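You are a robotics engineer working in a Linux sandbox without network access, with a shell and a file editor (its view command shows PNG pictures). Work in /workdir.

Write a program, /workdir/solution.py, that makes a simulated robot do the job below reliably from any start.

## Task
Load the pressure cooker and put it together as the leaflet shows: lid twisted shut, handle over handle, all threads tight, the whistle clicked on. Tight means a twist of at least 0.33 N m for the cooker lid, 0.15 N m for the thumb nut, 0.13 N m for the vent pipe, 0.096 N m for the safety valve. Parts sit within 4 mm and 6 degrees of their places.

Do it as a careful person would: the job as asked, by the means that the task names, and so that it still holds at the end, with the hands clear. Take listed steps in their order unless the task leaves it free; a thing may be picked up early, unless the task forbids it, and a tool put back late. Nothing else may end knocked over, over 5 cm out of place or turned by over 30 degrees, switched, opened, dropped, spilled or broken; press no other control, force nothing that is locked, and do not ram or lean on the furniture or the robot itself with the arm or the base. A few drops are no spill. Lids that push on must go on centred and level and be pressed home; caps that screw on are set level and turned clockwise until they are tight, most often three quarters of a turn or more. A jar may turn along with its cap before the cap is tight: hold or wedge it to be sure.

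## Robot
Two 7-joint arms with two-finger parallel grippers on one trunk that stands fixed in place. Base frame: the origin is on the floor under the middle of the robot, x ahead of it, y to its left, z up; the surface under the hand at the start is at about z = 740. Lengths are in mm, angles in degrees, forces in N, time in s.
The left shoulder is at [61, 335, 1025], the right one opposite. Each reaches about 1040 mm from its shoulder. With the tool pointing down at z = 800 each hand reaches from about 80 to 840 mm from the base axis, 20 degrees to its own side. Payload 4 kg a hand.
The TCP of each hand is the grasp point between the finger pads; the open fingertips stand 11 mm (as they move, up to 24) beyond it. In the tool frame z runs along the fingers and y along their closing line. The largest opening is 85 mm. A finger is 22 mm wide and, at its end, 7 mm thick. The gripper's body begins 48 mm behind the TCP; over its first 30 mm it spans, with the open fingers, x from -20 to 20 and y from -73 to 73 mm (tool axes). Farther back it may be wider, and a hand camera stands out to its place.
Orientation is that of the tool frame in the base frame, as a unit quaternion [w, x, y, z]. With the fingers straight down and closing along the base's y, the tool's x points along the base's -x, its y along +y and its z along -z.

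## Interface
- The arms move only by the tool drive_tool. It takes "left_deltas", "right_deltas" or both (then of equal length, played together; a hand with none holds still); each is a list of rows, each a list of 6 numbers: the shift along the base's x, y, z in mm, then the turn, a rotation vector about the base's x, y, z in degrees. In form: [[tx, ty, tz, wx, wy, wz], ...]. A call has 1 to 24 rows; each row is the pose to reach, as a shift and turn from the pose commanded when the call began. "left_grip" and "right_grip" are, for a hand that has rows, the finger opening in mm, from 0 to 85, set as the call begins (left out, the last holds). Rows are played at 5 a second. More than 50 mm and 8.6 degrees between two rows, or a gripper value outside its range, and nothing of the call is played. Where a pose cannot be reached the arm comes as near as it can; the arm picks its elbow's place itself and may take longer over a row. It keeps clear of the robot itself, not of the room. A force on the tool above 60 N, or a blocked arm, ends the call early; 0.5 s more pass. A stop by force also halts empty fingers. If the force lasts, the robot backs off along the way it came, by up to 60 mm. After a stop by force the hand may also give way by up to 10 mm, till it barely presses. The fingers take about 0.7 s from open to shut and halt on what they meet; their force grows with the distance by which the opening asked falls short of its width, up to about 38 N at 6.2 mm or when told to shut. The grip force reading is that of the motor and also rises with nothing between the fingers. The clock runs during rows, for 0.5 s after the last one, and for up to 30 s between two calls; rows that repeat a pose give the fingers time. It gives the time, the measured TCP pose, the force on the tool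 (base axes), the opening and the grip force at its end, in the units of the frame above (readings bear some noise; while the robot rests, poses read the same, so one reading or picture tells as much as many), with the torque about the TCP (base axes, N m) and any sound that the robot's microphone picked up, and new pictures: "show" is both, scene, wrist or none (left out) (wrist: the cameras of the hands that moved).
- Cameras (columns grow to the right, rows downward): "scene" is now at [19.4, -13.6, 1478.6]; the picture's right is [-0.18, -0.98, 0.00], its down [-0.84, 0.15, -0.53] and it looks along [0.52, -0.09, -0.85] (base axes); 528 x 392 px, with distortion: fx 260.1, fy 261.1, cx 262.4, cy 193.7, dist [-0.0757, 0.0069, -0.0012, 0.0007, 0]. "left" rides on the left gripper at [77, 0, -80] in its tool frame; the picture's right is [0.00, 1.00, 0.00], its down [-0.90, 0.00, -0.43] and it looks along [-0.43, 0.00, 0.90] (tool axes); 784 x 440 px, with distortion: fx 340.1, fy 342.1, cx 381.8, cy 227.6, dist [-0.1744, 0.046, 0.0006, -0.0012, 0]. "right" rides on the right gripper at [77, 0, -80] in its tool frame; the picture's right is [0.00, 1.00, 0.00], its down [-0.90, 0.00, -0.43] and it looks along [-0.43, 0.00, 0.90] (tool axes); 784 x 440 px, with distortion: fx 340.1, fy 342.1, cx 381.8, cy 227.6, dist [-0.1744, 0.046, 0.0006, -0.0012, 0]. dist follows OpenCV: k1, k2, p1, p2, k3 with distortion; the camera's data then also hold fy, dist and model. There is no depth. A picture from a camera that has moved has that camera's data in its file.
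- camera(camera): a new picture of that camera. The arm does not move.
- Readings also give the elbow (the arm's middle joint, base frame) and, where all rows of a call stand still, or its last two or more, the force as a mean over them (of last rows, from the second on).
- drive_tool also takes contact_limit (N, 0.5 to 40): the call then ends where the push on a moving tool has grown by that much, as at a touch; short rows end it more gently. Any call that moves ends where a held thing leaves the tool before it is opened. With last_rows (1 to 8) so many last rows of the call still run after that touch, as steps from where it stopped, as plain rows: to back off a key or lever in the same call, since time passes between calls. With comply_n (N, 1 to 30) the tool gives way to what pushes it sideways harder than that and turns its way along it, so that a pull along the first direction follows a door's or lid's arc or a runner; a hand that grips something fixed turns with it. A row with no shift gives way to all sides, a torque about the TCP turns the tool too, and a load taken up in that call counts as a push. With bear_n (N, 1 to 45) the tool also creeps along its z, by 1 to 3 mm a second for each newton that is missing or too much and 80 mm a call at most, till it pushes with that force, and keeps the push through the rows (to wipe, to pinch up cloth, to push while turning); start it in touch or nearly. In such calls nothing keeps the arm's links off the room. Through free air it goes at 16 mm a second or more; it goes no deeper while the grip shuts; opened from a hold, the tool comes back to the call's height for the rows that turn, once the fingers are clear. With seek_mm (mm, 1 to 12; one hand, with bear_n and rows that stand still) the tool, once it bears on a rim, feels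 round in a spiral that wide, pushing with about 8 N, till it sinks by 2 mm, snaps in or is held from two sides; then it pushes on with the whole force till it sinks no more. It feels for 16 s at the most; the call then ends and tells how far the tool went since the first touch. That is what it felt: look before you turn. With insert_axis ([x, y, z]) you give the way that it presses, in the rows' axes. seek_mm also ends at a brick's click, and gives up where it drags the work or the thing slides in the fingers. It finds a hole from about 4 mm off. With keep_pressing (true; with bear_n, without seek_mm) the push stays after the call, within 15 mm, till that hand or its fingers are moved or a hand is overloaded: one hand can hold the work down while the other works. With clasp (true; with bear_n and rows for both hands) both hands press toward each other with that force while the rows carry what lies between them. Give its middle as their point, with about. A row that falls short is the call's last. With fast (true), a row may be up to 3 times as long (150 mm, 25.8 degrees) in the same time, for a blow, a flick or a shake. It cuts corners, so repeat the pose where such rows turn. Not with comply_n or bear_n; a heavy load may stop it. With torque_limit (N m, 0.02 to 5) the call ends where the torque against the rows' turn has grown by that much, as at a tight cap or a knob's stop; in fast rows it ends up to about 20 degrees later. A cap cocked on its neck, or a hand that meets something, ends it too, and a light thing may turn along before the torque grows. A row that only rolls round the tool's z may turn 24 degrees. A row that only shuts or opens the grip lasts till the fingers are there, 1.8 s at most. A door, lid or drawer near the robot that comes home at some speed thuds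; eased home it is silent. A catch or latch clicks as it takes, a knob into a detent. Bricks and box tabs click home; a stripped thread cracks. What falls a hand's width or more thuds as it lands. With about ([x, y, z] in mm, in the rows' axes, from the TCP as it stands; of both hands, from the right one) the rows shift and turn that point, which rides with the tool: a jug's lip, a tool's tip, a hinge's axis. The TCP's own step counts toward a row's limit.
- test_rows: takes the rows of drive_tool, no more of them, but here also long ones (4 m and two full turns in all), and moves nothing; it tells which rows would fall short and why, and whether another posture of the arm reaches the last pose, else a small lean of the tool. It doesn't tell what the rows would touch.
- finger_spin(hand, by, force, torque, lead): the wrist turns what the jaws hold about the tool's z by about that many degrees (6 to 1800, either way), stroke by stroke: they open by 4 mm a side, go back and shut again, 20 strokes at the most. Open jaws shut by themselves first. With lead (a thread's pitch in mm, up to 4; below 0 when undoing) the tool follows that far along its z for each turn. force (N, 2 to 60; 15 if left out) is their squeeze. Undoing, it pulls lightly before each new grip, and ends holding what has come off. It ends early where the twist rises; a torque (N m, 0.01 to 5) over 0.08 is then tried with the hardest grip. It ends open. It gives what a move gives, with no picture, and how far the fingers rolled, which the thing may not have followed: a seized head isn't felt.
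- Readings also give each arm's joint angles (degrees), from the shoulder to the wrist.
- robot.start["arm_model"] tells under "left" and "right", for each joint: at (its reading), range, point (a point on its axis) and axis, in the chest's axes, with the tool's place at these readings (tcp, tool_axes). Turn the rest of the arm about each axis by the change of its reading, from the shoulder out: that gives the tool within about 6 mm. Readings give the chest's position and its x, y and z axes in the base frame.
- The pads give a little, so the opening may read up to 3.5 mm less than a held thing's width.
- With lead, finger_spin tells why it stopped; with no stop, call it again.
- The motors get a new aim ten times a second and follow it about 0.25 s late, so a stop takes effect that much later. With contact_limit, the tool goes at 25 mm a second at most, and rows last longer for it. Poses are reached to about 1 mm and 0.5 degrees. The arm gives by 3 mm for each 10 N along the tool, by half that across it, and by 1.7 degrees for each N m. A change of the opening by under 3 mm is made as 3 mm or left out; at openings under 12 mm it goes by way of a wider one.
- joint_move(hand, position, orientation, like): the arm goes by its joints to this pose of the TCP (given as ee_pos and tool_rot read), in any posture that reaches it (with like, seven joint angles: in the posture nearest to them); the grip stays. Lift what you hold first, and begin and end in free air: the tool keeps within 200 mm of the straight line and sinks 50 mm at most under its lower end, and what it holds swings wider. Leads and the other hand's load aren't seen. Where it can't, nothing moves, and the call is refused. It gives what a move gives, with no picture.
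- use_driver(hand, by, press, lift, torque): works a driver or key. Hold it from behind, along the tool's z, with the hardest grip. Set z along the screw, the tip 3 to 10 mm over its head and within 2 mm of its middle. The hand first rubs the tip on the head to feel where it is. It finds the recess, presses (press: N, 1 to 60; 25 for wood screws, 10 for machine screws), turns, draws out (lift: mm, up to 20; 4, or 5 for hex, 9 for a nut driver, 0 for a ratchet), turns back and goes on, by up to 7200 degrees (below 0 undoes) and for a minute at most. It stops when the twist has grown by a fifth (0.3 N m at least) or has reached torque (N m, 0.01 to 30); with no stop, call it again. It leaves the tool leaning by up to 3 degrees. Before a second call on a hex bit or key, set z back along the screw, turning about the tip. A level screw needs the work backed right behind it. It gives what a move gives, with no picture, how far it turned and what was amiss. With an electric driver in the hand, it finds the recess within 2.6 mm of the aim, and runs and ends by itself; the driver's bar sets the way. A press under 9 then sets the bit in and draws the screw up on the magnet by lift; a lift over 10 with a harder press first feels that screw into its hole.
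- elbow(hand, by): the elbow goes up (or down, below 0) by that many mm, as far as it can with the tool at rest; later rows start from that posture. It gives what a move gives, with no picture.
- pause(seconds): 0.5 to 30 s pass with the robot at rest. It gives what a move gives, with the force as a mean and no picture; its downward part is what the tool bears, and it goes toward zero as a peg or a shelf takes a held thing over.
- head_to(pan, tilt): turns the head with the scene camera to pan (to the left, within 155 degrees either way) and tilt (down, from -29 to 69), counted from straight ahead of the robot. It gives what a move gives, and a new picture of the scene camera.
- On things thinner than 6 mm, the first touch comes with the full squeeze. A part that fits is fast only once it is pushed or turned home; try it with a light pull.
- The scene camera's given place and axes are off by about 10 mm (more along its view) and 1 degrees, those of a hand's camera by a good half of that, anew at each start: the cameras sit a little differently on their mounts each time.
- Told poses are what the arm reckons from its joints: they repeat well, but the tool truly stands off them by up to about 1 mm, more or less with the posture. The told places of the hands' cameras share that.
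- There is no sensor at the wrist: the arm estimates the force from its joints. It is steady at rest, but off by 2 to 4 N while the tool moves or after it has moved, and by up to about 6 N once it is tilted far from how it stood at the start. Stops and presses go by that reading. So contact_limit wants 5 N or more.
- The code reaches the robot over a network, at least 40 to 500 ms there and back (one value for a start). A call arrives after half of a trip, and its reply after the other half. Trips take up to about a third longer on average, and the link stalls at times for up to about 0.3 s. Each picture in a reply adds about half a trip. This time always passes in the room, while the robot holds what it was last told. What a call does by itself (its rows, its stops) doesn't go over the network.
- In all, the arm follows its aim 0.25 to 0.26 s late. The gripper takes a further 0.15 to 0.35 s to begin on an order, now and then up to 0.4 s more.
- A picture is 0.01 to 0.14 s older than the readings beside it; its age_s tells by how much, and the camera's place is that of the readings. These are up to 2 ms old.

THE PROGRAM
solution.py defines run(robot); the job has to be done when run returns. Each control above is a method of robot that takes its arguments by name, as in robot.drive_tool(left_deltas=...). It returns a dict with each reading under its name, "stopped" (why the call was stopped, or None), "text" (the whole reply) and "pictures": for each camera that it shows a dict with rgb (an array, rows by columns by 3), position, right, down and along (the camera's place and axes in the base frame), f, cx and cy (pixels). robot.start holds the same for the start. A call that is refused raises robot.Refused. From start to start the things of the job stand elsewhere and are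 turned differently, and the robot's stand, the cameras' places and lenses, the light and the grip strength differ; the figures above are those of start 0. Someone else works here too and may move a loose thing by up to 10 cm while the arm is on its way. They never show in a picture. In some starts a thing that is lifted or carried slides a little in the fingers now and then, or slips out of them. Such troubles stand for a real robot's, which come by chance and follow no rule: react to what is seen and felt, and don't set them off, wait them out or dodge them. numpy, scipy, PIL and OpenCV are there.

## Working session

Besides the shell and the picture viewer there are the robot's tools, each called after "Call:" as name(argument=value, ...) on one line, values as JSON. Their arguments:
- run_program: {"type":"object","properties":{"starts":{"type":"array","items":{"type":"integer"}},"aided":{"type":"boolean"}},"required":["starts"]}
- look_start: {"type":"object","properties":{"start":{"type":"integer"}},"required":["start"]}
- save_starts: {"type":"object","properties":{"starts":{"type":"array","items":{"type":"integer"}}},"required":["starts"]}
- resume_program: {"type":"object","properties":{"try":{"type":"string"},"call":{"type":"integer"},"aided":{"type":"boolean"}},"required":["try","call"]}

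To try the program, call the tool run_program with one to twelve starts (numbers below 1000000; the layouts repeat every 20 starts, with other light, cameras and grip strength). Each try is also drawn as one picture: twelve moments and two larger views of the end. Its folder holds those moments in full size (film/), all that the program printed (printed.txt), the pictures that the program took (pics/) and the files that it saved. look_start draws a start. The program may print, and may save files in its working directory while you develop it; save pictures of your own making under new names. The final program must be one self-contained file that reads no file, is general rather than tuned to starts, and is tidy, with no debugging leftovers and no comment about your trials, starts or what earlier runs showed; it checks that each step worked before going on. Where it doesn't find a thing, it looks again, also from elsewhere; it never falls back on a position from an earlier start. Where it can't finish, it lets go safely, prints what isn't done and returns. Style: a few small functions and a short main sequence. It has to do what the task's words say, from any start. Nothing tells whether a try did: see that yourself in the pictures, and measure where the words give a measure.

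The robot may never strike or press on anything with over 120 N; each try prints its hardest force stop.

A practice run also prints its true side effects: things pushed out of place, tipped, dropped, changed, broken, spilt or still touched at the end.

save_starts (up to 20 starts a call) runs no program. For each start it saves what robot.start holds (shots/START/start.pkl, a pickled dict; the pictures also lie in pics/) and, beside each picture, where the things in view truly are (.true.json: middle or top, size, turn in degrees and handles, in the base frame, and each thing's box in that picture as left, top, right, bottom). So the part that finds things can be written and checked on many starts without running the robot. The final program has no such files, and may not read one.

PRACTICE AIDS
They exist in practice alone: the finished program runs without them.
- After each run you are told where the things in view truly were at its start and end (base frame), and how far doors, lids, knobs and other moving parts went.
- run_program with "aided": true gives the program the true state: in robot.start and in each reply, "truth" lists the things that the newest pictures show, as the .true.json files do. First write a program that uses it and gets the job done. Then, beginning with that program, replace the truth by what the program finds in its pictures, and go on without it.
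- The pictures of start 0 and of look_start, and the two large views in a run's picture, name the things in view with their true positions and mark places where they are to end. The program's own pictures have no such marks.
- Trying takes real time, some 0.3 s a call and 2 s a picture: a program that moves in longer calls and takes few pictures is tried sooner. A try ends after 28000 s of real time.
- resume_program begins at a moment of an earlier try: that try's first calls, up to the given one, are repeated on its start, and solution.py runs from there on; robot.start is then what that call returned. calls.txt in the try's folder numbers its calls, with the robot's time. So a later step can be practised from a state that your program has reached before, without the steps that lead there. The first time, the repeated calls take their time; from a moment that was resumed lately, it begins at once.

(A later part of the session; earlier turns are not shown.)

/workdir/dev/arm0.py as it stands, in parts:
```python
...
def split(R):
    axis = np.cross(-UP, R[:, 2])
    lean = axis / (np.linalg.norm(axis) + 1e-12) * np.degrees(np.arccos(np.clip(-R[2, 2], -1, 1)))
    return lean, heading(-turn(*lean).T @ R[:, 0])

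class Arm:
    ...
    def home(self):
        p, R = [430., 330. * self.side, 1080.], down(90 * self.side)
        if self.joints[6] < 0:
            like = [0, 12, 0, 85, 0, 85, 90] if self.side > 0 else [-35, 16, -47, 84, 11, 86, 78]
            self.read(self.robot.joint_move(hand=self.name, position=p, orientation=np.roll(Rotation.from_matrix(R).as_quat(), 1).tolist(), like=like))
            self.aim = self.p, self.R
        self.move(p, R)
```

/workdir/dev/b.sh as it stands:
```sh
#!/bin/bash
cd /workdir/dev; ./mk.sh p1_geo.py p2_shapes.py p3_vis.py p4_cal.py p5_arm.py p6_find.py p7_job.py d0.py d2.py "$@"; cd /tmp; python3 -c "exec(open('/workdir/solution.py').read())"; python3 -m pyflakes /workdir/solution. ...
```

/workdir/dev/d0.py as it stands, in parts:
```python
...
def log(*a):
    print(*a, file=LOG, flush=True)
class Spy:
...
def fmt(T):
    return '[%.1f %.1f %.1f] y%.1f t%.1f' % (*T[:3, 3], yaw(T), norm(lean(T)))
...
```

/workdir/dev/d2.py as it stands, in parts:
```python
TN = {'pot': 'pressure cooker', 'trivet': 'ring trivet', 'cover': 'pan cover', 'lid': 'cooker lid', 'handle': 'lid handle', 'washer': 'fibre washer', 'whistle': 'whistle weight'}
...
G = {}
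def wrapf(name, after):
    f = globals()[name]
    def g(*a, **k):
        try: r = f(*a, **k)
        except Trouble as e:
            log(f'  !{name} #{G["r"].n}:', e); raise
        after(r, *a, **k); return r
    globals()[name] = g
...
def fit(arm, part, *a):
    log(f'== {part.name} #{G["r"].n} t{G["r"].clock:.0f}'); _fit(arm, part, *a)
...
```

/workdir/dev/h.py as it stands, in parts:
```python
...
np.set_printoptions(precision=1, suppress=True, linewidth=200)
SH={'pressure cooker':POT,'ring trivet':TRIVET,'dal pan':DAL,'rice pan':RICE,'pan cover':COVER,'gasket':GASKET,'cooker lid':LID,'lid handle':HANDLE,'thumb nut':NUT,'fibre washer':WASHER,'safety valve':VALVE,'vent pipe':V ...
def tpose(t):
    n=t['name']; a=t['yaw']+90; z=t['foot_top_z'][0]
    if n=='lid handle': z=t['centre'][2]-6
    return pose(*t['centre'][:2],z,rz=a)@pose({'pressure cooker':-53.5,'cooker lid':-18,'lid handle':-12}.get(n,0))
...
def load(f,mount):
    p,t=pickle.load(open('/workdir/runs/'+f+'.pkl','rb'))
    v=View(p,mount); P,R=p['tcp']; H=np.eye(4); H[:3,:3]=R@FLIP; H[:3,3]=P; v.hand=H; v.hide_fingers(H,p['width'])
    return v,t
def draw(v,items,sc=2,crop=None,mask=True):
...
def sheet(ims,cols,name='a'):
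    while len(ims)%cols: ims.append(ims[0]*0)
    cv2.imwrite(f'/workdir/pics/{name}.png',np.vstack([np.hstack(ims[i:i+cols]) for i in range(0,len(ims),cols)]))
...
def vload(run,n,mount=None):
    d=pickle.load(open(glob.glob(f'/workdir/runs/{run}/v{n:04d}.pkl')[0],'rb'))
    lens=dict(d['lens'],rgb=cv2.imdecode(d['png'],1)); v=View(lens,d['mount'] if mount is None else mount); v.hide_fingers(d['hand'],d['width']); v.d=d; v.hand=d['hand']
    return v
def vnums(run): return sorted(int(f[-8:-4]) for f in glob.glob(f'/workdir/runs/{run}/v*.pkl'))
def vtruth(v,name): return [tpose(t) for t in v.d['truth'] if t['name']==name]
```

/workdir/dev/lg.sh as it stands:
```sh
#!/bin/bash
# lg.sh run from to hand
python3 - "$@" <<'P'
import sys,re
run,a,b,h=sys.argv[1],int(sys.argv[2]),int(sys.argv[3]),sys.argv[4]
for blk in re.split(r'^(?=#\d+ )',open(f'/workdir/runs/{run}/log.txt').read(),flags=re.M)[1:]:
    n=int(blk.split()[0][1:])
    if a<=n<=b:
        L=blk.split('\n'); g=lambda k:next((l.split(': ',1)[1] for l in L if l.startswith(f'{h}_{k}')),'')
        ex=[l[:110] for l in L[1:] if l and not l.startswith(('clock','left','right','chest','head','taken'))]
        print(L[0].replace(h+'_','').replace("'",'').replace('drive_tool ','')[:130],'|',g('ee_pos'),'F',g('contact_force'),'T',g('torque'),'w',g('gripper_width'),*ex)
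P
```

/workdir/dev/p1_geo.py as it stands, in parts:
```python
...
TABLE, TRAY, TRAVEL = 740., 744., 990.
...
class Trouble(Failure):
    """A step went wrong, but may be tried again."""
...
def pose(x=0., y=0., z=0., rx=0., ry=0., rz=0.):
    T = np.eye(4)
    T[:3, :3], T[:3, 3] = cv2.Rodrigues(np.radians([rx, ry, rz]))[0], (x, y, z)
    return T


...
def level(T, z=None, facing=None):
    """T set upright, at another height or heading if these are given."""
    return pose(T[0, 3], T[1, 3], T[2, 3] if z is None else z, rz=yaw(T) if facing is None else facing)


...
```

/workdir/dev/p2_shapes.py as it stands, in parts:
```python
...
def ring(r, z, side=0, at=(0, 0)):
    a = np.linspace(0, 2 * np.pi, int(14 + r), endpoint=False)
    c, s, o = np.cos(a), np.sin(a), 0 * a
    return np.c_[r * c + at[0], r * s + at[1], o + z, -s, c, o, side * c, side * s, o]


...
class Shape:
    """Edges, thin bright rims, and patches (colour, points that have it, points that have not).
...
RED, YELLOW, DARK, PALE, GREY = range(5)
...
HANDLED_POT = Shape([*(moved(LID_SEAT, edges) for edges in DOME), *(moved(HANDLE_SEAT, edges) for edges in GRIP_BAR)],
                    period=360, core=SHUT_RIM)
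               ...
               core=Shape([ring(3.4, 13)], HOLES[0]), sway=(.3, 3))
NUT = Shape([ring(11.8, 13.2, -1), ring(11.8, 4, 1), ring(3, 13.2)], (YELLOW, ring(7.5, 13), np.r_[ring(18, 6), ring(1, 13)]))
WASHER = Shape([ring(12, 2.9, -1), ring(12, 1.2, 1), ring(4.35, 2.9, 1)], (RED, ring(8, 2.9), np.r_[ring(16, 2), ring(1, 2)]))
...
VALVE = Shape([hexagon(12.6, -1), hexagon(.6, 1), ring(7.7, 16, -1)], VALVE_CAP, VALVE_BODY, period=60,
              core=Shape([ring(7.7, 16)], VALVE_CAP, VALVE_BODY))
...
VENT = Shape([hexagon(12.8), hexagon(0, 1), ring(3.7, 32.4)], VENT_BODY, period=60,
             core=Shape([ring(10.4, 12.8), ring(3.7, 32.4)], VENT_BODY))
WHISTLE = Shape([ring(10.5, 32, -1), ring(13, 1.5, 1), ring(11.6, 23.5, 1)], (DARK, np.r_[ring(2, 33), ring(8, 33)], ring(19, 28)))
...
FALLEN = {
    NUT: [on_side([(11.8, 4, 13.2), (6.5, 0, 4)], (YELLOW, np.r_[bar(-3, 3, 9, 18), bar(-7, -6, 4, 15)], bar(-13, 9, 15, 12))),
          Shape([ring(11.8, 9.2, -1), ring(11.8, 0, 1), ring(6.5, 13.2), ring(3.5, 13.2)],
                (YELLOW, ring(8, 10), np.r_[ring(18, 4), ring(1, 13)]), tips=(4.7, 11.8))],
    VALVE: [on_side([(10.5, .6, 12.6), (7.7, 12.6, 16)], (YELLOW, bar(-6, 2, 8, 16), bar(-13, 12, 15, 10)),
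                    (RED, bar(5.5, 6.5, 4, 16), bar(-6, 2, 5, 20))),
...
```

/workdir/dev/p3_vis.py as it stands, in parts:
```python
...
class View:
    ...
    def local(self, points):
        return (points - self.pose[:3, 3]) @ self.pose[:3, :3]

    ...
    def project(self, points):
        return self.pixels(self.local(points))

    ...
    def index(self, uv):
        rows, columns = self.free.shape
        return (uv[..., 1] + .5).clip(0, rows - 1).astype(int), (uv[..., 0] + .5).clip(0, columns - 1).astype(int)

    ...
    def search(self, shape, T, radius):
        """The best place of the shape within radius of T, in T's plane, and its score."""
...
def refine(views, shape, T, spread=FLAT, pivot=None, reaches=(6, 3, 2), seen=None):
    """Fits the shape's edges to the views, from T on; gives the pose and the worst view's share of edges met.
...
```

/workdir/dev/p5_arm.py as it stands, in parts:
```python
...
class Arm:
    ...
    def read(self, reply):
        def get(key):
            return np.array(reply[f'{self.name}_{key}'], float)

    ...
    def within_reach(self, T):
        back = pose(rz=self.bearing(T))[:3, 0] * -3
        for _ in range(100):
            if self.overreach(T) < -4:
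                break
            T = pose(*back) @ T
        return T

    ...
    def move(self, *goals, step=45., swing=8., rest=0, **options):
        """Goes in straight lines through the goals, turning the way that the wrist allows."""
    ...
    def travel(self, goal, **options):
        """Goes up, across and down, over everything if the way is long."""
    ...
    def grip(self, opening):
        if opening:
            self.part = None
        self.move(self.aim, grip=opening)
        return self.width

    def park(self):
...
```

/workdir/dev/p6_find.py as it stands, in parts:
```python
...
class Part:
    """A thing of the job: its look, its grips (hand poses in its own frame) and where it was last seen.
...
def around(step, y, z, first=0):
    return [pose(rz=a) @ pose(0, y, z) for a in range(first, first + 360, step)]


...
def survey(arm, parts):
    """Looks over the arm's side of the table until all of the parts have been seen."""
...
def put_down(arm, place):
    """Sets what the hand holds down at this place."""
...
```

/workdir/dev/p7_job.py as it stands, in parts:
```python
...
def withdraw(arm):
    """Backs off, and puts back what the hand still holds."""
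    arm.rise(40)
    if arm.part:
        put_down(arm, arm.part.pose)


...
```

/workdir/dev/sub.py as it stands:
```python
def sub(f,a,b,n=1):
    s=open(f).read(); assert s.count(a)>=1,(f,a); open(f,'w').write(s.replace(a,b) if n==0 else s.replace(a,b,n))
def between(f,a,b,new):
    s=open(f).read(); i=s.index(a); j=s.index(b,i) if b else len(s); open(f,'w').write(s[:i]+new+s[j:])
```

```bash
cd /workdir/dev; grep -n -B3 -A4 'thumb nut 140 None' ../runs/028_start61/dev.txt ../runs/028_start64/dev.txt | cut -d- -f3- | cut -c1-160; cat > /tmp/s3.py <<'E'
exec(open('/workdir/dev/h.py').read())
ims=[]
for R,n in (('028_start61',261),('028_start64',217),('028_start64',249),('028_start66',246)):
    v=vload(R,n); ts=vtruth(v,'thumb nut'); t=min(ts,key=lambda t:norm(v.project(t[:3,3])-[382,200]))
    T,sc=v.search(NUT,t,15); T,met=refine([v],NUT,T); print(R,sc,met)
    ims.append(draw(v,[(NUT,T)],sc=4,crop=(t[:3,3],(400,300))))
sheet(ims,2)
E
python3 /tmp/s3.py
```

```text
  after [('pressure cooker', -96.0), ('cooker lid', -95.0), ('cooker pans tray', -91.0)]
== thumb nut #259 t639
  spot 261 thumb nut 15 None
../runs/028_start61/dev.txt:94:  spot 261 thumb nut 140 None
  measure [265, 267] [519.8 433.0 744.0] y0.0 t0.0 err [ 0.8  0.  -0. ] met 0.88 0.95
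  picked #272 w 23.2 held [-0.0 0.0 -26.1] y120.0 t0.0 yaw -120 j7 -29
  #276 held [0.8 -0.1 -26.1] y120.0 t0.0 | [628.1 -10.9 939.5] y-154.9 t0.2 err [ 0.1  0.1 -0.5]
  track [276] [523.5 -2.9 856.7] y-5.1 t0.0 err [-0.6  0.5 -0.3] -0.1 met 0.81

  inspect [-0.1 -0.3 -0.0] y0.5 t0.0 | [550.8 61.9 887.8] y-17.5 t0.0 err [ 0.3 -1.6 -0.2] -0.5
== thumb nut #215 t386
  spot 217 thumb nut 15 None
../runs/028_start64/dev.txt:74:  spot 217 thumb nut 140 None
  measure [221, 223] [414.1 438.1 744.0] y-0.0 t0.0 err [ 0.1 -0.9 -0. ] met 0.93 0.98
  picked #228 w 23.2 held [-0.0 0.0 -25.9] y165.0 t0.0 yaw -165 j7 11
  #232 held [-0.5 0.0 -25.9] y165.0 t0.0 | [503.8 76.8 940.1] y-122.8 t0.3 err [-0.2 -0.2 -0.9] tt1
  track [232] [451.4 94.4 856.7] y-17.8 t0.0 err [-0.4 -1.1 -0.3] 0.2 met 0.88

  after [('pressure cooker', -108.0), ('cooker lid', -108.0), ('cooker pans tray', -91.0)]
== thumb nut #247 t644
  spot 249 thumb nut 15 None
../runs/028_start64/dev.txt:92:  spot 249 thumb nut 140 None
  measure [253, 255] [413.8 490.2 744.0] y-0.0 t0.0 err [-0.2 -0.8 -0. ] met 0.90 1.00
  picked #260 w 23.2 held [-0.0 -0.0 -26.5] y105.0 t0.0 yaw -105 j7 -28
  #264 held [0.4 -0.0 -26.5] y105.0 t0.0 | [550.7 62.6 939.2] y177.2 t0.2 err [-0.3 -1.4 -0.8] tt1
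  track [264] [451.9 94.3 856.7] y-18.0 t0.0 err [ 0.  -1.3 -0.3] 0.0 met 0.86
028_start61 0.44288982804791543 0.9523809523809523
028_start64 0.3999708058385539 0.35714285714285715
028_start64 0.378875568299553 0.40476190476190477
028_start66 0.35575120123906867 0.35714285714285715
```

View /workdir/pics/a.png

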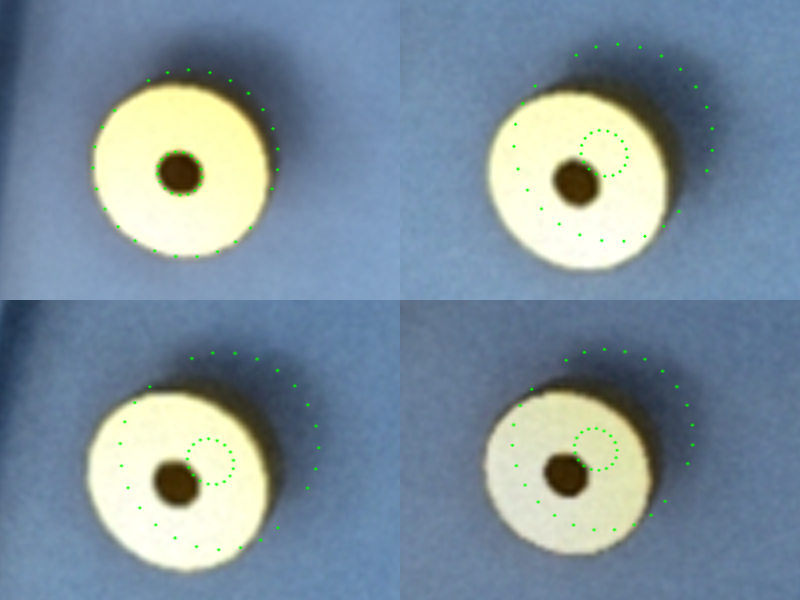

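```bash
cd /workdir/dev; cat > /tmp/ed4.py <<'E'
from sub import *
sub('p2_shapes.py',"NUT = Shape([ring(11.8, 13.2, -1), ring(11.8, 4, 1), ring(3, 13.2)], (YELLOW, ring(7.5, 13), np.r_[ring(18, 6), ring(1, 13)]))",
"NUT_FACE = (YELLOW, ring(8, 12), ring(18, 6)), (DARK, ring(1, 13), ring(8, 12))\nNUT = Shape([ring(11.8, 13.2, -1), ring(11.8, 4, 1), ring(3, 13.2)], *NUT_FACE)")
sub('p2_shapes.py',"""ring(3.5, 13.2)],
                (YELLOW, ring(8, 10), np.r_[ring(18, 4), ring(1, 13)]), tips""","""ring(3.5, 13.2)], *NUT_FACE, tips""")
E
PYTHONPATH=. python3 /tmp/ed4.py; cat > /tmp/s4.py <<'E'
exec(open('/workdir/dev/h.py').read())
import collections
res=collections.defaultdict(list)
for R in sorted(glob.glob('/workdir/runs/028_start*')+glob.glob('/workdir/runs/027_start*')):
    R=os.path.basename(R)
    for n in vnums(R):
        v=vload(R,n)
        if v.d['part'] or v.d['width']<80 or n<18: continue
        for nm in ('thumb nut','safety valve','vent pipe','whistle weight'):
            for t in v.d['truth']:
                if t['name']!=nm or t['tilt'] or t['centre'][2]>770: continue
                T0=tpose(t); d=norm(v.local(T0[:3,3])); uv=v.project(T0[:3,3])
                if d>230 or not v.free[v.index(uv)] or abs(uv[0]-382)>200: continue
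                f=[]
                for sh in [SH[nm],*FALLEN[SH[nm]]]:
                    T,sc=v.search(sh,level(T0,facing=0)@pose(3,2),15); sc*=1.3 if len(sh.tips)==1 else 1
                    T,met=refine([v],sh,T); f.append((sc,sc+.3*met))
                res[nm].append((f[0][0],f[0][1]-max(x[1] for x in f[1:]),R[-2:],n))
for nm,r in res.items():
    print(nm,len(r),'score',np.percentile([x[0] for x in r],[0,10,50]).round(2).tolist(),'margin',np.percentile([x[1] for x in r],[0,10,50]).round(2).tolist(),[(x[2],x[3],round(x[0],2)) for x in r if x[1]<.03][:8])
E
python3 /tmp/s4.py
```

```text
thumb nut 36 score [0.57, 0.78, 0.98] margin [0.3, 0.35, 0.39] []
safety valve 48 score [0.77, 0.78, 0.89] margin [0.1, 0.14, 0.25] []
vent pipe 5 score [0.72, 0.73, 0.76] margin [0.39, 0.42, 0.48] []
whistle weight 5 score [0.81, 0.82, 0.86] margin [0.48, 0.48, 0.5] []
```

```bash
cd /workdir/dev; cat > mkprac.py <<'E'
# mkprac.py body.py run [run ...] -> prac.py with the calibration of these runs; prints the call before the first nut
import sys,re
exec(open('/workdir/dev/h.py').read())
D={}
for run in sys.argv[2:]:
    run,_,call=run.partition(':')
    call=int(call or re.search(r'== thumb nut #(\d+)',open(f'/workdir/runs/{run}/dev.txt').read()).group(1)); M={};TR={}
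    for n in vnums(run):
        d=pickle.load(open(f'/workdir/runs/{run}/v{n:04d}.pkl','rb')); M[d['arm']]=d['mount'].tolist()
        for t in d['truth']:
            if n<=call: TR[t['name']]=t
            if n<60 and t['name'] in('cooker lid','ring trivet') and t['centre'][2]<775: TR['0'+t['name']]=t
            if 'tray' in t['name']: TR[t['name']]=t
    clock=float(open(f'/workdir/runs/{run}/calls.txt').read().split('\n')[call-1].split()[1])
    D[clock]=(M,{k:{a:v[a] for a in('name','centre','yaw','tilt','foot_top_z','size')} for k,v in TR.items() if 'tray' in k or 'cooker' in k or k[0]=='0'}); print(run,call,clock)
open('/workdir/dev/prac.py','w').write(f'''
PRAC={D!r}
def setup(robot, things):
    MOUNTS, TR = PRAC[min(PRAC, key=lambda c: abs(c - robot.start['clock']))]
    G['r'] = robot = Spy(robot)
    pot = Part('pot', HANDLED_POT, 30, 12, [], TABLE); pot.pose = level(tpose(TR['cooker lid']), TABLE)
    left, right = Arm(robot, 'left', pot, things), Arm(robot, 'right', pot, things)
    left.other, right.other = right, left
    for arm, tray, free in ((left, 'cooker lid tray', '0cooker lid'), (right, 'cooker pans tray', '0ring trivet')):
        arm.mount = np.array(MOUNTS[arm.name]); arm.tray = level(tpose(TR[tray]), TABLE)
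        arm.free = level(tpose(TR[free]), TRAY, 110 * arm.side)
    return robot, pot, left, right
'''+open(sys.argv[1]).read())
E
cat > x2.py <<'E'
def drop(arm, part, plan, home):
    if not home: home.append(part.pose)
    if plan:
        h, tilt = plan.pop(0)
        spot_ = level(arm.aim, 744 + 26 + h); spot_[:2, 3] = .55 * home[0][:2, 3] + .45 * arm.free[:2, 3]
        arm.travel(arm.within_reach(spot_ @ pose(ry=-tilt)))
        arm.grip(50); arm.move(arm.aim, rest=3)
        log('DROPPED', part.name, h, tilt); raise Trouble('dropped')
    put_down(arm, home[0]); log('DONE', part.name)

def run(robot):
    nuts = [Part('thumb nut', NUT, 38, 24, around(15, 0, 26.3)) for _ in range(2)]
    valve = Part('safety valve', VALVE, 36, 21, around(60, 0, 26.3))
    vent = Part('vent pipe', VENT, 36, 21, around(60, 0, 26.3))
    whistle = Part('whistle', WHISTLE, 38, 26, around(15, 0, 31))
    washers = [Part('washer', WASHER, 38, 24.8, around(180, 0, 22, 90), 752) for _ in range(2)]
    robot, pot, left, right = setup(robot, [*nuts, *washers, valve, vent, whistle])
    survey(left, [*washers, *nuts, valve]); left.park(); survey(right, [whistle, vent])
    for arm, part in ((left, valve), (left, nuts[0]), (left, washers[0]), (right, vent), (right, whistle)):
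        try:
            fit(arm, part, drop, [(150, 0), (90, 40)], []); arm.things.append(part)
        except Failure as e:
            log('FAILED', e); withdraw(arm)
E
cat >> d2.py <<'E'
def lie(part): return ('up', 'side', 'upended')[len(part.shape.tips)]
def tilt_of(part):
    ts = [t for t in G['r'].truth if t['name'] == TN.get(part.name, part.name)]
    t = ts and min(ts, key=lambda t: norm(np.array(t['centre'][:2]) - part.pose[:2, 3]))
    return t and (t['tilt'], t['centre'])
wrapf('locate', lambda r, arm, part: part.looks and log('  lies', r.n, part.name, lie(part), fmt(part.pose), tilt_of(part)))
wrapf('quarter_turn', lambda r, arm, waist: log('  quarter', waist, arm.joints))
E
python3 mkprac.py x2.py 028_start83 028_start64 028_start69 028_start70; ./b.sh prac.py
```

```text
028_start83 232 385.1
028_start64 215 385.9
028_start69 215 369.6
028_start70 228 353.7
```

Call:
resume_program(try="028_start83", call=232, aided=true)

```text
start 83: the program ran to its end; ended at 821 s after 298 calls; force stops 0; side effects: none; picture: runs/030_start83/film.png
truly, at the start (base frame, mm): pressure cooker middle [610.0, -54.0, 805.0], turned -90.0 degrees; ring trivet middle [500.0, -310.0, 752.0], turned -92.0 degrees; dal pan middle [659.0, -342.0, 765.0], turned -92.0 degrees; rice pan middle [502.0, -468.0, 765.0], turned -92.0 degrees; pan cover middle [491.0, 147.0, 757.0], turned -89.0 degrees; gasket middle [659.0, -342.0, 755.0], turned -92.0 degrees; lid handle middle [644.0, 110.0, 758.0], turned -89.0 degrees; fibre washer middle [457.0, 349.0, 753.0], turned -89.0 degrees; fibre washer middle [458.0, 297.0, 753.0], turned -89.0 degrees; cooker lid middle [643.0, 262.0, 770.0], turned -179.0 degrees; thumb nut middle [510.0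, 347.0, 750.0], turned -89.0 degrees; thumb nut middle [511.0, 295.0, 750.0], turned -89.0 degrees; vent pipe middle [706.0, -501.0, 760.0], turned -92.0 degrees; safety valve middle [438.0, 226.0, 752.0], turned 94.0 degrees; whistle weight middle [631.0, -499.0, 761.0], turned -92.0 degrees; cooker pans tray middle [594.0, -393.0, 746.0], turned -92.0 degrees
truly, at the end (base frame, mm): pressure cooker middle [569.0, -23.0, 805.0], turned -95.0 degrees; lid handle middle [630.0, -29.0, 894.0], turned -94.0 degrees; fibre washer middle [457.0, 350.0, 753.0], turned -89.0 degrees; fibre washer middle [541.0, 290.0, 745.0], turned -89.0 degrees; cooker lid middle [533.0, -20.0, 883.0], turned -95.0 degrees; thumb nut middle [484.0, 325.0, 750.0], turned 5.0 degrees; thumb nut middle [500.0, 294.0, 750.0], turned -81.0 degrees; vent pipe middle [705.0, -501.0, 760.0], turned -91.0 degrees; safety valve middle [643.0, 282.0, 752.0], turned 21.0 degrees; whistle weight middle [585.0, -364.0, 757.0], turned 75.0 degrees; cooker pans tray middle [594.0, -393.0, 746.0], turned -92.0 degrees; cooker lid tray middle [583.0, 230.0, 746.0], turned -89.0 degrees
dropped
the left arm did not get where it was sent
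dropped
dropped
the left arm did not get where it was sent
the left arm did not get where it was sent
the left arm did not get where it was sent
the left arm did not get where it was sent
the left arm did not get where it was sent
the left arm did not get where it was sent
the left arm did not get where it was sent
the left arm did not get where it was sent
the left arm did not get where it was sent
the left arm did not get where it was sent
dropped
the fingers met something at the washer
the fingers met something at the washer
the fingers met something at the washer
dropped
the right arm did not get where it was sent
dropped
dropped
the right arm did not get where it was sent
the right arm did not get where it was sent
the right arm did not get where it was sent
the right arm did not get where it was sent
the right arm did not get where it was sent
the right arm did not get where it was sent
```

Call:
resume_program(try="028_start64", call=215, aided=true)

```text
start 64: the program ran to its end; ended at 1201 s after 468 calls; force stops 0; side effects: none; picture: runs/031_start64/film.png
truly, at the start (base frame, mm): pressure cooker middle [499.0, 81.0, 805.0], turned -102.0 degrees; ring trivet middle [386.0, -177.0, 752.0], turned -91.0 degrees; dal pan middle [546.0, -207.0, 765.0], turned -91.0 degrees; rice pan middle [390.0, -335.0, 765.0], turned -91.0 degrees; pan cover middle [393.0, 291.0, 757.0], turned -90.0 degrees; gasket middle [546.0, -207.0, 755.0], turned -91.0 degrees; lid handle middle [546.0, 253.0, 758.0], turned -90.0 degrees; fibre washer middle [361.0, 494.0, 753.0], turned -90.0 degrees; fibre washer middle [361.0, 442.0, 753.0], turned -90.0 degrees; cooker lid middle [546.0, 405.0, 770.0], turned -180.0 degrees; thumb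 nut middle [414.0, 491.0, 750.0], turned -90.0 degrees; thumb nut middle [414.0, 439.0, 750.0], turned -90.0 degrees; vent pipe middle [595.0, -365.0, 760.0], turned -91.0 degrees; safety valve middle [341.0, 380.0, 752.0], turned 144.0 degrees; whistle weight middle [520.0, -364.0, 761.0], turned -91.0 degrees; cooker pans tray middle [481.0, -259.0, 746.0], turned -91.0 degrees
truly, at the end (base frame, mm): pressure cooker middle [503.0, 78.0, 805.0], turned -108.0 degrees; lid handle middle [562.0, 60.0, 894.0], turned -107.0 degrees; fibre washer middle [361.0, 494.0, 753.0], turned -90.0 degrees; fibre washer middle [360.0, 442.0, 753.0], turned 77.0 degrees; cooker lid middle [469.0, 90.0, 883.0], turned -108.0 degrees; thumb nut middle [414.0, 491.0, 750.0], turned -90.0 degrees; thumb nut middle [398.0, 440.0, 750.0], turned 124.0 degrees; vent pipe middle [595.0, -365.0, 760.0], turned 29.0 degrees; safety valve middle [552.0, 410.0, 752.0], turned 175.0 degrees; whistle weight middle [519.0, -364.0, 761.0], turned -178.0 degrees; cooker pans tray middle [481.0, -259.0, 746.0], turned -91.0 degrees; cooker lid tray middle [486.0, 373.0, 746.0], turned -90.0 degrees
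dropped
dropped
the left arm did not get where it was sent
the left arm did not get where it was sent
the left arm did not get where it was sent
the left arm did not get where it was sent
the left arm did not get where it was sent
the left arm did not get where it was sent
dropped
the left arm did not get where it was sent
the thumb nut is not where it was
dropped
dropped
the fingers met something at the washer
the fingers met something at the washer
the fingers met something at the washer
dropped
dropped
dropped
the right arm did not get where it was sent
dropped
dropped
```

```bash
cd /workdir/runs; for r in 030_start83 031_start64; do echo "--- $r"; grep -v '^  locate\|^  lower\|^  measure\|^  quarter' $r/dev.txt | cut -c1-170 | awk '{k=substr($0,1,5) substr($0,20,30)} {print}' | head -62; done
```

```text
--- 030_start83
  spot 5 vent pipe 340 None
== safety valve #7 t400
  picked #18 w 20.0 held [-0.0 -0.0 -32.8] y-180.0 t0.0 yaw -176 j7 12
  picked #32 w 20.0 held [0.0 0.0 -26.5] y180.0 t0.0 yaw 170 j7 26
  #35 drive_tool: heard: thud
DROPPED safety valve 150 0
  lies 42 safety valve up [644.6 281.3 744.0] y-15.5 t0.0 (0, [644.0, 281.0, 752.0])
  picked #49 w 20.0 held [0.0 -0.0 -26.4] y180.0 t0.0 yaw 167 j7 28
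  #51 drive_tool: left hand out of reach, approached as far as the arm can: row 7 (row 7: joint 6 at its end (1 is at the shoulder); short by 6.0 mm and 4.0 degrees)
  #53 drive_tool: left hand out of reach, approached as far as the arm can: row 1 (row 1: joint 6 at its end (1 is at the shoulder); short by 9.0 mm and 0.0 degrees)
  lies 61 safety valve up [644.2 280.8 744.0] y-12.5 t0.0 (0, [644.0, 281.0, 752.0])
  picked #68 w 20.0 held [0.0 -0.0 -26.9] y180.0 t0.0 yaw 167 j7 8
DONE safety valve
== thumb nut #73 t502
  picked #83 w 23.2 held [-0.0 0.0 -26.3] y105.0 t0.0 yaw -105 j7 -53
  #86 drive_tool: heard: thud
DROPPED thumb nut 150 0
  spot 93 thumb nut 15 None
  spot 93 thumb nut 140 [467.1 316.3 744.0] y26.4 t0.0 err [-43.9  21.3  -0. ]
  spot 95 thumb nut 140 [523.8 195.7 744.0] y0.0 t0.0 err [ 0.8 -0.3 -0. ]
  lies 97 thumb nut up [523.5 196.2 744.0] y-0.0 t0.0 (0, [523.0, 196.0, 750.0])
  picked #102 w 24.4 held [-0.0 0.0 -26.3] y-165.0 t0.0 yaw 165 j7 -2
  #105 drive_tool: heard: thud
DROPPED thumb nut 90 40
  #108 drive_tool: left hand out of reach, approached as far as the arm can: row 1 (row 1: joint 6 at its end (1 is at the shoulder); short by 9.0 mm and 1.0 degrees)
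  #109 drive_tool: left hand out of reach, approached as far as the arm can: row 1 (row 1: joint 6 at its end (1 is at the shoulder); short by 29.0 mm and 1.0 degrees)
  !locate #109: the left arm did not get where it was sent
  !locate #109: the left arm did not get where it was sent
  #111 drive_tool: left hand out of reach, approached as far as the arm can: row 1 (row 1: joint 6 at its end (1 is at the shoulder); short by 14.0 mm and 0.0 degrees)
  #112 drive_tool: left hand out of reach, approached as far as the arm can: row 1 (row 1: joint 6 at its end (1 is at the shoulder); short by 27.0 mm and 1.0 degrees)
  !locate #112: the left arm did not get where it was sent
  !locate #112: the left arm did not get where it was sent
  #114 drive_tool: left hand out of reach, approached as far as the arm can: row 1 (row 1: joint 6 at its end (1 is at the shoulder); short by 13.0 mm and 1.0 degrees)
  #115 drive_tool: left hand out of reach, approached as far as the arm can: row 1 (row 1: joint 6 at its end (1 is at the shoulder); short by 36.0 mm and 1.0 degrees)
  !locate #115: the left arm did not get where it was sent
  !locate #115: the left arm did not get where it was sent
  #117 drive_tool: left hand out of reach, approached as far as the arm can: row 1 (row 1: joint 6 at its end (1 is at the shoulder); short by 15.0 mm and 0.0 degrees)
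  #118 drive_tool: left hand out of reach, approached as far as the arm can: row 1 (row 1: joint 6 at its end (1 is at the shoulder); short by 33.0 mm and 0.0 degrees)
  !locate #118: the left arm did not get where it was sent
  !locate #118: the left arm did not get where it was sent
  #120 drive_tool: left hand out of reach, approached as far as the arm can: row 1 (row 1: joint 6 at its end (1 is at the shoulder); short by 15.0 mm and 0.0 degrees)
  #121 drive_tool: left hand out of reach, approached as far as the arm can: row 1 (row 1: joint 6 at its end (1 is at the shoulder); short by 26.0 mm and 1.0 degrees)
  !locate #121: the left arm did not get where it was sent
  !locate #121: the left arm did not get where it was sent
  #123 drive_tool: left hand out of reach, approached as far as the arm can: row 1 (row 1: joint 6 at its end (1 is at the shoulder); short by 14.0 mm and 0.0 degrees)
  #124 drive_tool: left hand out of reach, approached as far as the arm can: row 1 (row 1: joint 6 at its end (1 is at the shoulder); short by 22.0 mm and 0.0 degrees)
  !locate #124: the left arm did not get where it was sent
  !locate #124: the left arm did not get where it was sent
FAILED the thumb nut could not be put in place
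  #125 drive_tool: left hand out of reach, approached as far as the arm can: row 1 (row 1: joint 6 at its end (1 is at the shoulder); short by 14.0 mm and 1.0 degrees)
== washer #125 t572
  #127 drive_tool: left hand out of reach, approached as far as the arm can: row 1 (row 1: joint 6 at its end (1 is at the shoulder); short by 36.0 mm and 1.0 degrees)
  !locate #127: the left arm did not get where it was sent
  !locate #127: the left arm did not get where it was sent
  !pick #127: the left arm did not get where it was sent
  #129 drive_tool: left hand out of reach, approached as far as the arm can: row 1 (row 1: joint 6 at its end (1 is at the shoulder); short by 14.0 mm and 1.0 degrees)
  #130 drive_tool: left hand out of reach, approached as far as the arm can: row 1 (row 1: joint 6 at its end (1 is at the shoulder); short by 24.0 mm and 1.0 degrees)
  !locate #130: the left arm did not get where it was sent
  !locate #130: the left arm did not get where it was sent
  #132 drive_tool: left hand out of reach, approached as far as the arm can: row 1 (row 1: joint 6 at its end (1 is at the shoulder); short by 14.0 mm and 1.0 degrees)
  #133 drive_tool: left hand out of reach, approached as far as the arm can: row 1 (row 1: joint 6 at its end (1 is at the shoulder); short by 13.0 mm and 0.0 degrees)
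  !locate #133: the left arm did not get where it was sent
--- 031_start64
== safety valve #5 t397
  picked #15 w 20.0 held [0.0 -0.0 -32.7] y-180.0 t0.0 yaw 173 j7 6
  picked #29 w 20.0 held [0.0 -0.0 -26.2] y-180.0 t0.0 yaw 170 j7 18
  #32 drive_tool: heard: thud
DROPPED safety valve 150 0
  lies 39 safety valve up [546.1 422.3 744.0] y-11.5 t0.0 (0, [546.0, 423.0, 752.0])
  picked #46 w 20.0 held [0.0 -0.0 -26.2] y180.0 t0.0 yaw 168 j7 18
  #49 drive_tool: heard: thud
DROPPED safety valve 90 40
  #53 drive_tool: left hand out of reach, approached as far as the arm can: row 1 (row 1: joint 6 at its end (1 is at the shoulder); short by 15.0 mm and 0.0 degrees)
  !locate #53: the left arm did not get where it was sent
  !locate #53: the left arm did not get where it was sent
  #55 drive_tool: left hand out of reach, approached as far as the arm can: row 1 (row 1: joint 6 at its end (1 is at the shoulder); short by 14.0 mm and 1.0 degrees)
  #56 drive_tool: left hand out of reach, approached as far as the arm can: row 1 (row 1: joint 6 at its end (1 is at the shoulder); short by 22.0 mm and 0.0 degrees)
  !locate #56: the left arm did not get where it was sent
  !locate #56: the left arm did not get where it was sent
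  #58 drive_tool: left hand out of reach, approached as far as the arm can: row 1 (row 1: joint 6 at its end (1 is at the shoulder); short by 16.0 mm and 0.0 degrees)
  #59 drive_tool: left hand out of reach, approached as far as the arm can: row 1 (row 1: joint 6 at its end (1 is at the shoulder); short by 18.0 mm and 0.0 degrees)
  !locate #59: the left arm did not get where it was sent
  !locate #59: the left arm did not get where it was sent
  #61 drive_tool: left hand out of reach, approached as far as the arm can: row 1 (row 1: joint 6 at its end (1 is at the shoulder); short by 16.0 mm and 0.0 degrees)
  #62 drive_tool: left hand out of reach, approached as far as the arm can: row 1 (row 1: joint 6 at its end (1 is at the shoulder); short by 34.0 mm and 0.0 degrees)
  !locate #62: the left arm did not get where it was sent
  !locate #62: the left arm did not get where it was sent
  #64 drive_tool: left hand out of reach, approached as far as the arm can: row 1 (row 1: joint 6 at its end (1 is at the shoulder); short by 16.0 mm and 0.0 degrees)
  #65 drive_tool: left hand out of reach, approached as far as the arm can: row 1 (row 1: joint 6 at its end (1 is at the shoulder); short by 26.0 mm and 0.0 degrees)
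  !locate #65: the left arm did not get where it was sent
  !locate #65: the left arm did not get where it was sent
  #67 drive_tool: left hand out of reach, approached as far as the arm can: row 1 (row 1: joint 6 at its end (1 is at the shoulder); short by 16.0 mm and 0.0 degrees)
  #68 drive_tool: left hand out of reach, approached as far as the arm can: row 1 (row 1: joint 6 at its end (1 is at the shoulder); short by 17.0 mm and 1.0 degrees)
  !locate #68: the left arm did not get where it was sent
  !locate #68: the left arm did not get where it was sent
FAILED the safety valve could not be put in place
  #69 drive_tool: left hand out of reach, approached as far as the arm can: row 1 (row 1: joint 6 at its end (1 is at the shoulder); short by 16.0 mm and 0.0 degrees)
== thumb nut #69 t492
  picked #78 w 24.0 held [-0.0 0.0 -26.7] y165.0 t0.0 yaw -165 j7 25
  #81 drive_tool: heard: thud
DROPPED thumb nut 150 0
  spot 88 thumb nut 15 None
  spot 88 thumb nut 140 [469.4 414.6 744.0] y-104.1 t0.0 err [ 0.4 -2.4 -6. ] tt90
  lies 90 thumb nut side [468.7 414.4 744.0] y-104.3 t0.0 (90, [469.0, 417.0, 756.0])
  picked #97 w 23.2 held [-0.0 0.0 -26.4] y0.0 t0.0 yaw -104 j7 -31
  spot 116 thumb nut 15 None
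  spot 116 thumb nut 140 [495.5 477.2 744.0] y-38.4 t0.0 err [-51.5  53.2   0. ]
  spot 118 thumb nut 140 [495.2 477.6 744.0] y50.7 t0.0 err [-51.8  53.6  -0. ]
  lies 120 thumb nut side [495.4 477.4 744.0] y-31.8 t0.0 (0, [547.0, 424.0, 750.0])
  picked #127 w 22.7 held [-0.0 0.0 -27.1] y180.0 t0.0 yaw 148 j7 61
  lies 147 thumb nut side [543.8 423.7 744.0] y-29.2 t0.0 (90, [545.0, 428.0, 756.0])
  picked #154 w 24.3 held [-0.0 -0.0 -33.6] y-180.0 t0.0 yaw 126 j7 86
  #168 drive_tool: stopped in row 10 (left hand): the held thing left the tool; 
  !quarter_turn #168: the left arm did not get where it was sent
  lies 174 thumb nut side [550.5 409.5 744.0] y26.3 t0.0 (0, [514.0, 472.0, 750.0])
  !measure #176: the thumb nut is not where it was
  !pick #176: the thumb nut is not where it was
  spot 182 thumb nut 15 None
  spot 182 thumb nut 140 [555.6 407.4 744.0] y-176.3 t0.0 err [ 41.6 -64.6  -0. ]
  spot 184 thumb nut 15 None
  spot 184 thumb nut 140 [514.5 471.6 744.0] y-0.0 t0.0 err [ 0.5 -0.4 -0. ]
  lies 186 thumb nut up [514.6 471.6 744.0] y-0.0 t0.0 (0, [514.0, 472.0, 750.0])
  picked #193 w 23.2 held [-0.0 0.0 -26.8] y165.0 t0.0 yaw -165 j7 44
DROPPED thumb nut 90 40
  spot 203 thumb nut 15 None
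```

```bash
cd /workdir/runs; for r in 030_start83 031_start64; do echo "--- $r"; sed -n '/^== washer/,$p' $r/dev.txt | grep -v 'out of reach\|!locate\|^  locate\|^  lower\|^  quarter\|thud' | cut -c1-150 | head -64; done
```

```text
--- 030_start83
== washer #125 t572
  !pick #127: the left arm did not get where it was sent
  measure [142, 144] [457.4 297.7 752.0] y-0.0 t0.0 err [-0.6 -0.3 -0. ] met 0.94 0.88
  picked #149 w 24.8 held [0.0 -0.0 -21.8] y-90.0 t0.0 yaw 90 j7 70
DROPPED washer 150 0
  spot 159 washer 15 None
  spot 159 washer 140 [540.4 288.7 752.0] y0.0 t0.0 err [-0.6 -1.3  8. ]
  measure [161, 163] [541.2 290.6 744.0] y-0.0 t0.0 err [ 0.2  0.6 -0. ] met 1.00 1.00
  !pick #167: the fingers met something at the washer
  measure [173, 175] [541.1 290.4 744.0] y-0.0 t0.0 err [0.1 0.4 0. ] met 1.00 1.00
  !pick #179: the fingers met something at the washer
  measure [185, 187] [541.1 290.7 744.0] y0.0 t0.0 err [0.1 0.7 0. ] met 1.00 1.00
  !pick #191: the fingers met something at the washer
FAILED the washer could not be put in place
== vent pipe #192 t665
  measure [196, 198] [704.5 -500.4 744.0] y-1.5 t0.0 err [-1.5  0.6  0. ] 0.5 met 0.73 0.76
  picked #203 w 20.0 held [0.0 -0.0 -26.7] y180.0 t0.0 yaw 179 j7 14
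DROPPED vent pipe 150 0
  spot 213 vent pipe 15 None
  spot 213 vent pipe 140 [618.5 -415.3 744.0] y108.1 t0.0 err [ 3.5 -0.3  0. ]
  lies 215 vent pipe up [614.0 -414.8 744.0] y1.2 t0.0 (0, [615.0, -415.0, 760.0])
  measure [215, 217] [613.9 -414.7 744.0] y3.0 t0.0 err [-1.1  0.3  0. ] 0.0 met 0.75 0.76
  picked #222 w 20.0 held [0.0 0.0 -26.3] y-180.0 t0.0 yaw -177 j7 11
  lies 234 vent pipe up [614.5 -415.1 744.0] y1.7 t0.0 (0, [615.0, -416.0, 760.0])
  measure [234, 236] [614.2 -415.2 744.0] y3.3 t0.0 err [-0.8  0.8  0. ] 0.3 met 0.78 0.73
  picked #241 w 20.0 held [0.0 -0.0 -26.2] y-180.0 t0.0 yaw -177 j7 10
DONE vent pipe
== whistle #246 t752
  measure [249, 251] [629.7 -498.0 744.0] y0.0 t0.0 err [-1.3  1.   0. ] met 0.89 0.86
  picked #256 w 26.0 held [-0.0 0.0 -30.2] y-165.0 t0.0 yaw 164 j7 3
DROPPED whistle 150 0
  spot 266 whistle 15 None
  spot 266 whistle 140 [570.8 -413.2 744.0] y0.0 t0.0 err [-1.2  1.8  0. ]
  lies 268 whistle up [571.0 -414.6 744.0] y0.0 t0.0 (0, [572.0, -415.0, 761.0])
  measure [268, 270] [570.7 -414.2 744.0] y0.0 t0.0 err [-1.3  0.8  0. ] met 0.89 0.89
  picked #275 w 26.8 held [-0.0 -0.0 -31.5] y-165.0 t0.0 yaw 165 j7 -4
DROPPED whistle 90 40
FAILED the whistle could not be put in place
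--- 031_start64
== washer #217 t758
  measure [220, 222] [360.8 441.3 752.0] y0.0 t0.0 err [-0.2 -0.7 -0. ] met 1.00 0.94
  picked #227 w 24.8 held [-0.0 0.0 -22.2] y90.0 t0.0 yaw -90 j7 -34
DROPPED washer 150 0
  spot 238 washer 15 None
  spot 238 washer 140 [444.1 431.3 752.0] y0.0 t0.0 err [ 0.1 -1.7  8. ]
  measure [240, 242] [444.2 432.0 744.0] y0.0 t0.0 err [ 0.2 -1.  -0. ] met 1.00 1.00
  !pick #246: the fingers met something at the washer
  measure [253, 255] [444.1 432.3 744.0] y0.0 t0.0 err [ 0.1 -0.7 -0. ] met 1.00 1.00
  !pick #259: the fingers met something at the washer
  measure [266, 268] [444.1 432.1 744.0] y0.0 t0.0 err [ 0.1 -0.9 -0. ] met 1.00 1.00
  !pick #272: the fingers met something at the washer
  measure [279, 281] [443.9 432.3 744.0] y0.0 t0.0 err [-0.1 -0.7 -0. ] met 1.00 1.00
  picked #286 w 24.8 held [-0.0 -0.0 -23.9] y90.0 t0.0 yaw -90 j7 -22
DROPPED washer 90 40
  measure [297, 299] [445.5 433.7 744.0] y0.0 t0.0 err [-0.5 -0.3 -0. ] tt180 met 1.00 1.00
  picked #304 w 24.3 held [-0.0 -0.0 -24.0] y90.0 t0.0 yaw -90 j7 -30
DONE washer
== vent pipe #309 t920
  measure [314, 316] [594.9 -364.1 744.0] y-0.6 t0.0 err [-0.1  0.9 -0. ] 0.4 met 0.76 0.78
  picked #321 w 20.0 held [0.0 -0.0 -26.7] y180.0 t0.0 yaw 179 j7 5
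DROPPED vent pipe 150 0
  spot 331 vent pipe 15 None
  spot 331 vent pipe 140 [502.5 -286.6 744.0] y143.4 t0.0 err [ 4.5 -4.6  0. ]
  lies 333 vent pipe up [498.0 -280.7 744.0] y0.8 t0.0 (0, [498.0, -282.0, 760.0])
  measure [333, 335] [498.0 -280.7 744.0] y1.5 t0.0 err [ 0.   1.3 -0. ] -0.5 met 0.80 0.78
  picked #340 w 20.0 held [0.0 0.0 -26.2] y-180.0 t0.0 yaw -179 j7 -6
DROPPED vent pipe 90 40
  spot 353 vent pipe 15 None
  spot 353 vent pipe 140 [448.5 -279.1 744.0] y-170.3 t0.0 err [7.5 1.9 6. ] tt90
  lies 355 vent pipe side [448.4 -277.1 744.0] y-176.0 t0.0 (90, [441.0, -281.0, 754.0])
  measure [355, 357] [448.3 -277.2 744.0] y-176.0 t0.0 err [7.3 3.8 6. ] 178.0 tt90 met 0.66 0.69
  picked #362 w 22.7 held [-0.0 0.0 -26.8] y0.0 t0.0 yaw -176 j7 -11
  lies 381 vent pipe up [387.1 -175.8 744.0] y-12.9 t0.0 (0, [387.0, -177.0, 760.0])
  measure [381, 383] [387.0 -175.8 744.0] y-13.5 t0.0 err [0.  1.2 0. ] 0.5 met 0.80 0.76
  picked #386 w 20.0 held [0.0 -0.0 -26.4] y120.0 t0.0 yaw -133 j7 14
DONE vent pipe
== whistle #391 t1066
  measure [394, 396] [519.8 -362.7 744.0] y0.0 t0.0 err [-0.2  1.3  0. ] met 0.86 0.94
  picked #400 w 26.9 held [-0.0 0.0 -30.7] y180.0 t0.0 yaw -180 j7 12
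DROPPED whistle 150 0
  spot 410 whistle 15 None
  spot 410 whistle 140 [459.7 -279.0 744.0] y0.0 t0.0 err [0.7 1.  0. ]
  lies 412 whistle up [458.8 -279.2 744.0] y0.0 t0.0 (0, [459.0, -280.0, 761.0])
  measure [412, 414] [458.9 -279.2 744.0] y0.0 t0.0 err [-0.1  0.8  0. ] met 0.94 0.83
  picked #419 w 25.6 held [-0.0 -0.0 -30.9] y165.0 t0.0 yaw -165 j7 11
DROPPED whistle 90 40
  lies 429 whistle side [457.0 -294.5 744.0] y9.2 t0.0 (90, [467.0, -295.0, 757.0])
  measure [429, 431] [457.1 -294.3 744.0] y8.3 t0.0 err [-9.9  0.7  3.5] -0.7 tt90 met 0.59 0.58
  picked #436 w 25.3 held [-0.0 0.0 -26.2] y-180.0 t0.0 yaw -172 j7 10
  lies 456 whistle up [386.8 -175.2 744.0] y0.0 t0.0 (0, [387.0, -176.0, 761.0])
  measure [456, 458] [386.4 -175.5 744.0] y0.0 t0.0 err [-0.6  0.5  0. ] met 0.92 0.97
  picked #463 w 25.9 held [-0.0 0.0 -30.6] y150.0 t0.0 yaw -150 j7 5
DONE whistle
```

```bash
cd /workdir/dev; ./lg.sh 031_start64 243 247 left; ./lg.sh 031_start64 282 287 left;  ./lg.sh 031_start64 224 227 left; ./lg.sh 030_start83 165 168 left
```

```text
#243 {deltas: ([-1.9, -2.2, -41.5, 0.0, 0.0, 0.0], 3)} | [445.3, 431.5, 776.9] F [1.6, -2.4, 3.3] T [0.24, 0.26, 0.09] w 39.2
#244 {deltas: ([-1.1, 0.5, -2.5, 0.0, 0.0, 0.0], 1)} | [444.8, 431.9, 775.6] F [0.5, -1.9, 6.6] T [0.35, 0.25, 0.11] w 39.7
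#245 {deltas: ([-0.6, 0.1, -1.2, -0.0, 0.0, 0.0], 1)} | [443.6, 432.2, 775.0] F [0.0, -2.4, 9.7] T [0.4, 0.36, 0.12] w 40.0
#246 {contact_limit: 6, deltas: ([0.6, -0.2, -9.0, -0.0, 0.0, -0.0], 3)} | [444.7, 432.7, 773.8] F [1.0, -1.2, 2.7] T [0.22, -0.02, 0.0] w 39.7 stopped in row 3 (left hand): the force on the tool changed by as much as was asked; the commanded pose now li
#247 {right_deltas: ([0.0, 0.0, 0.0, 0.0, 0.0, 0.0], 1)} | [444.0, 432.7, 774.1] F [1.6, -0.9, 2.9] T [0.28, 0.14, -0.04] w 39.7
#282 {deltas: ([-0.5, 0.2, -33.5, 0.0, 0.0, 0.0], 3)} | [442.9, 431.9, 774.5] F [-0.2, -1.3, -0.4] T [0.26, 0.19, 0.02] w 37.6
#283 {deltas: ([1.0, 0.4, -0.1, 0.0, 0.0, 0.0], 1)} | [443.7, 433.0, 774.9] F [-0.5, -1.6, -0.3] T [0.27, 0.1, 0.02] w 37.6
#284 {deltas: ([0.2, -0.7, -0.5, 0.0, 0.0, 0.0], 1)} | [444.6, 431.5, 773.8] F [-0.5, -1.1, -0.2] T [0.42, 0.04, 0.07] w 37.6
#285 {contact_limit: 6, deltas: ([-0.7, 0.8, -7.8, 0.0, 0.0, 0.0], 2)} | [444.4, 432.6, 766.5] F [1.7, -1.9, 0.5] T [0.51, 0.42, 0.14] w 37.6
#286 {deltas: ([0.0, 0.0, 0.0, 0.0, 0.0, 0.0], 1), grip: 0.0} | [442.6, 432.4, 767.9] F [-0.4, -1.2, 4.5] T [0.38, 0.44, -0.08] w 24.8
#287 {deltas: ([0.0, 0.0, 40.0, 0.0, 0.0, 0.0], 2)} | [443.3, 432.6, 806.2] F [0.5, -0.6, -1.9] T [0.34, 0.2, -0.2] w 24.8
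#224 {deltas: ([0.5, 0.2, -1.3, 0.0, 0.0, 0.0], 1)} | [361.4, 440.9, 781.7] F [0.5, -1.1, 0.6] T [0.3, 0.1, 0.1] w 38.1
#225 {deltas: ([-0.6, 0.4, 0.7, 0.0, 0.0, 0.0], 1)} | [361.7, 440.6, 782.8] F [0.4, -0.8, 0.6] T [0.27, 0.06, 0.09] w 38.1
#226 {contact_limit: 6, deltas: ([-0.9, 0.7, -8.8, 0.0, 0.0, 0.0], 3)} | [359.9, 441.7, 774.0] F [1.6, -0.7, -0.3] T [0.19, 0.31, -0.03] w 38.1
#227 {deltas: ([0.0, 0.0, 0.0, 0.0, 0.0, 0.0], 1), grip: 0.0} | [359.9, 441.7, 774.2] F [1.5, -0.6, -0.1] T [0.17, 0.31, -0.03] w 24.8
#165 {deltas: ([-1.5, -0.5, -1.7, 0.0, 0.0, 0.0], 1)} | [541.6, 290.7, 775.9] F [1.0, -0.2, 6.0] T [0.34, 0.4, -0.14] w 39.2
#166 {deltas: ([-0.4, -0.1, -1.5, 0.0, 0.0, 0.0], 1)} | [540.5, 290.5, 775.2] F [0.7, -0.4, 7.6] T [0.32, 0.5, -0.1] w 39.2
#167 {contact_limit: 6, deltas: ([0.7, 0.1, -9.2, 0.0, 0.0, -0.0], 3)} | [541.7, 289.6, 772.1] F [1.7, -0.8, 3.8] T [0.3, 0.2, -0.04] w 39.2 stopped in row 3 (left hand): the force on the tool changed by as much as was asked; the commanded pose now li
#168 {right_deltas: ([0.0, 0.0, 0.0, 0.0, 0.0, 0.0], 1)} | [540.8, 290.3, 772.5] F [2.4, 0.0, 3.1] T [0.23, 0.36, -0.04] w 39.2
```

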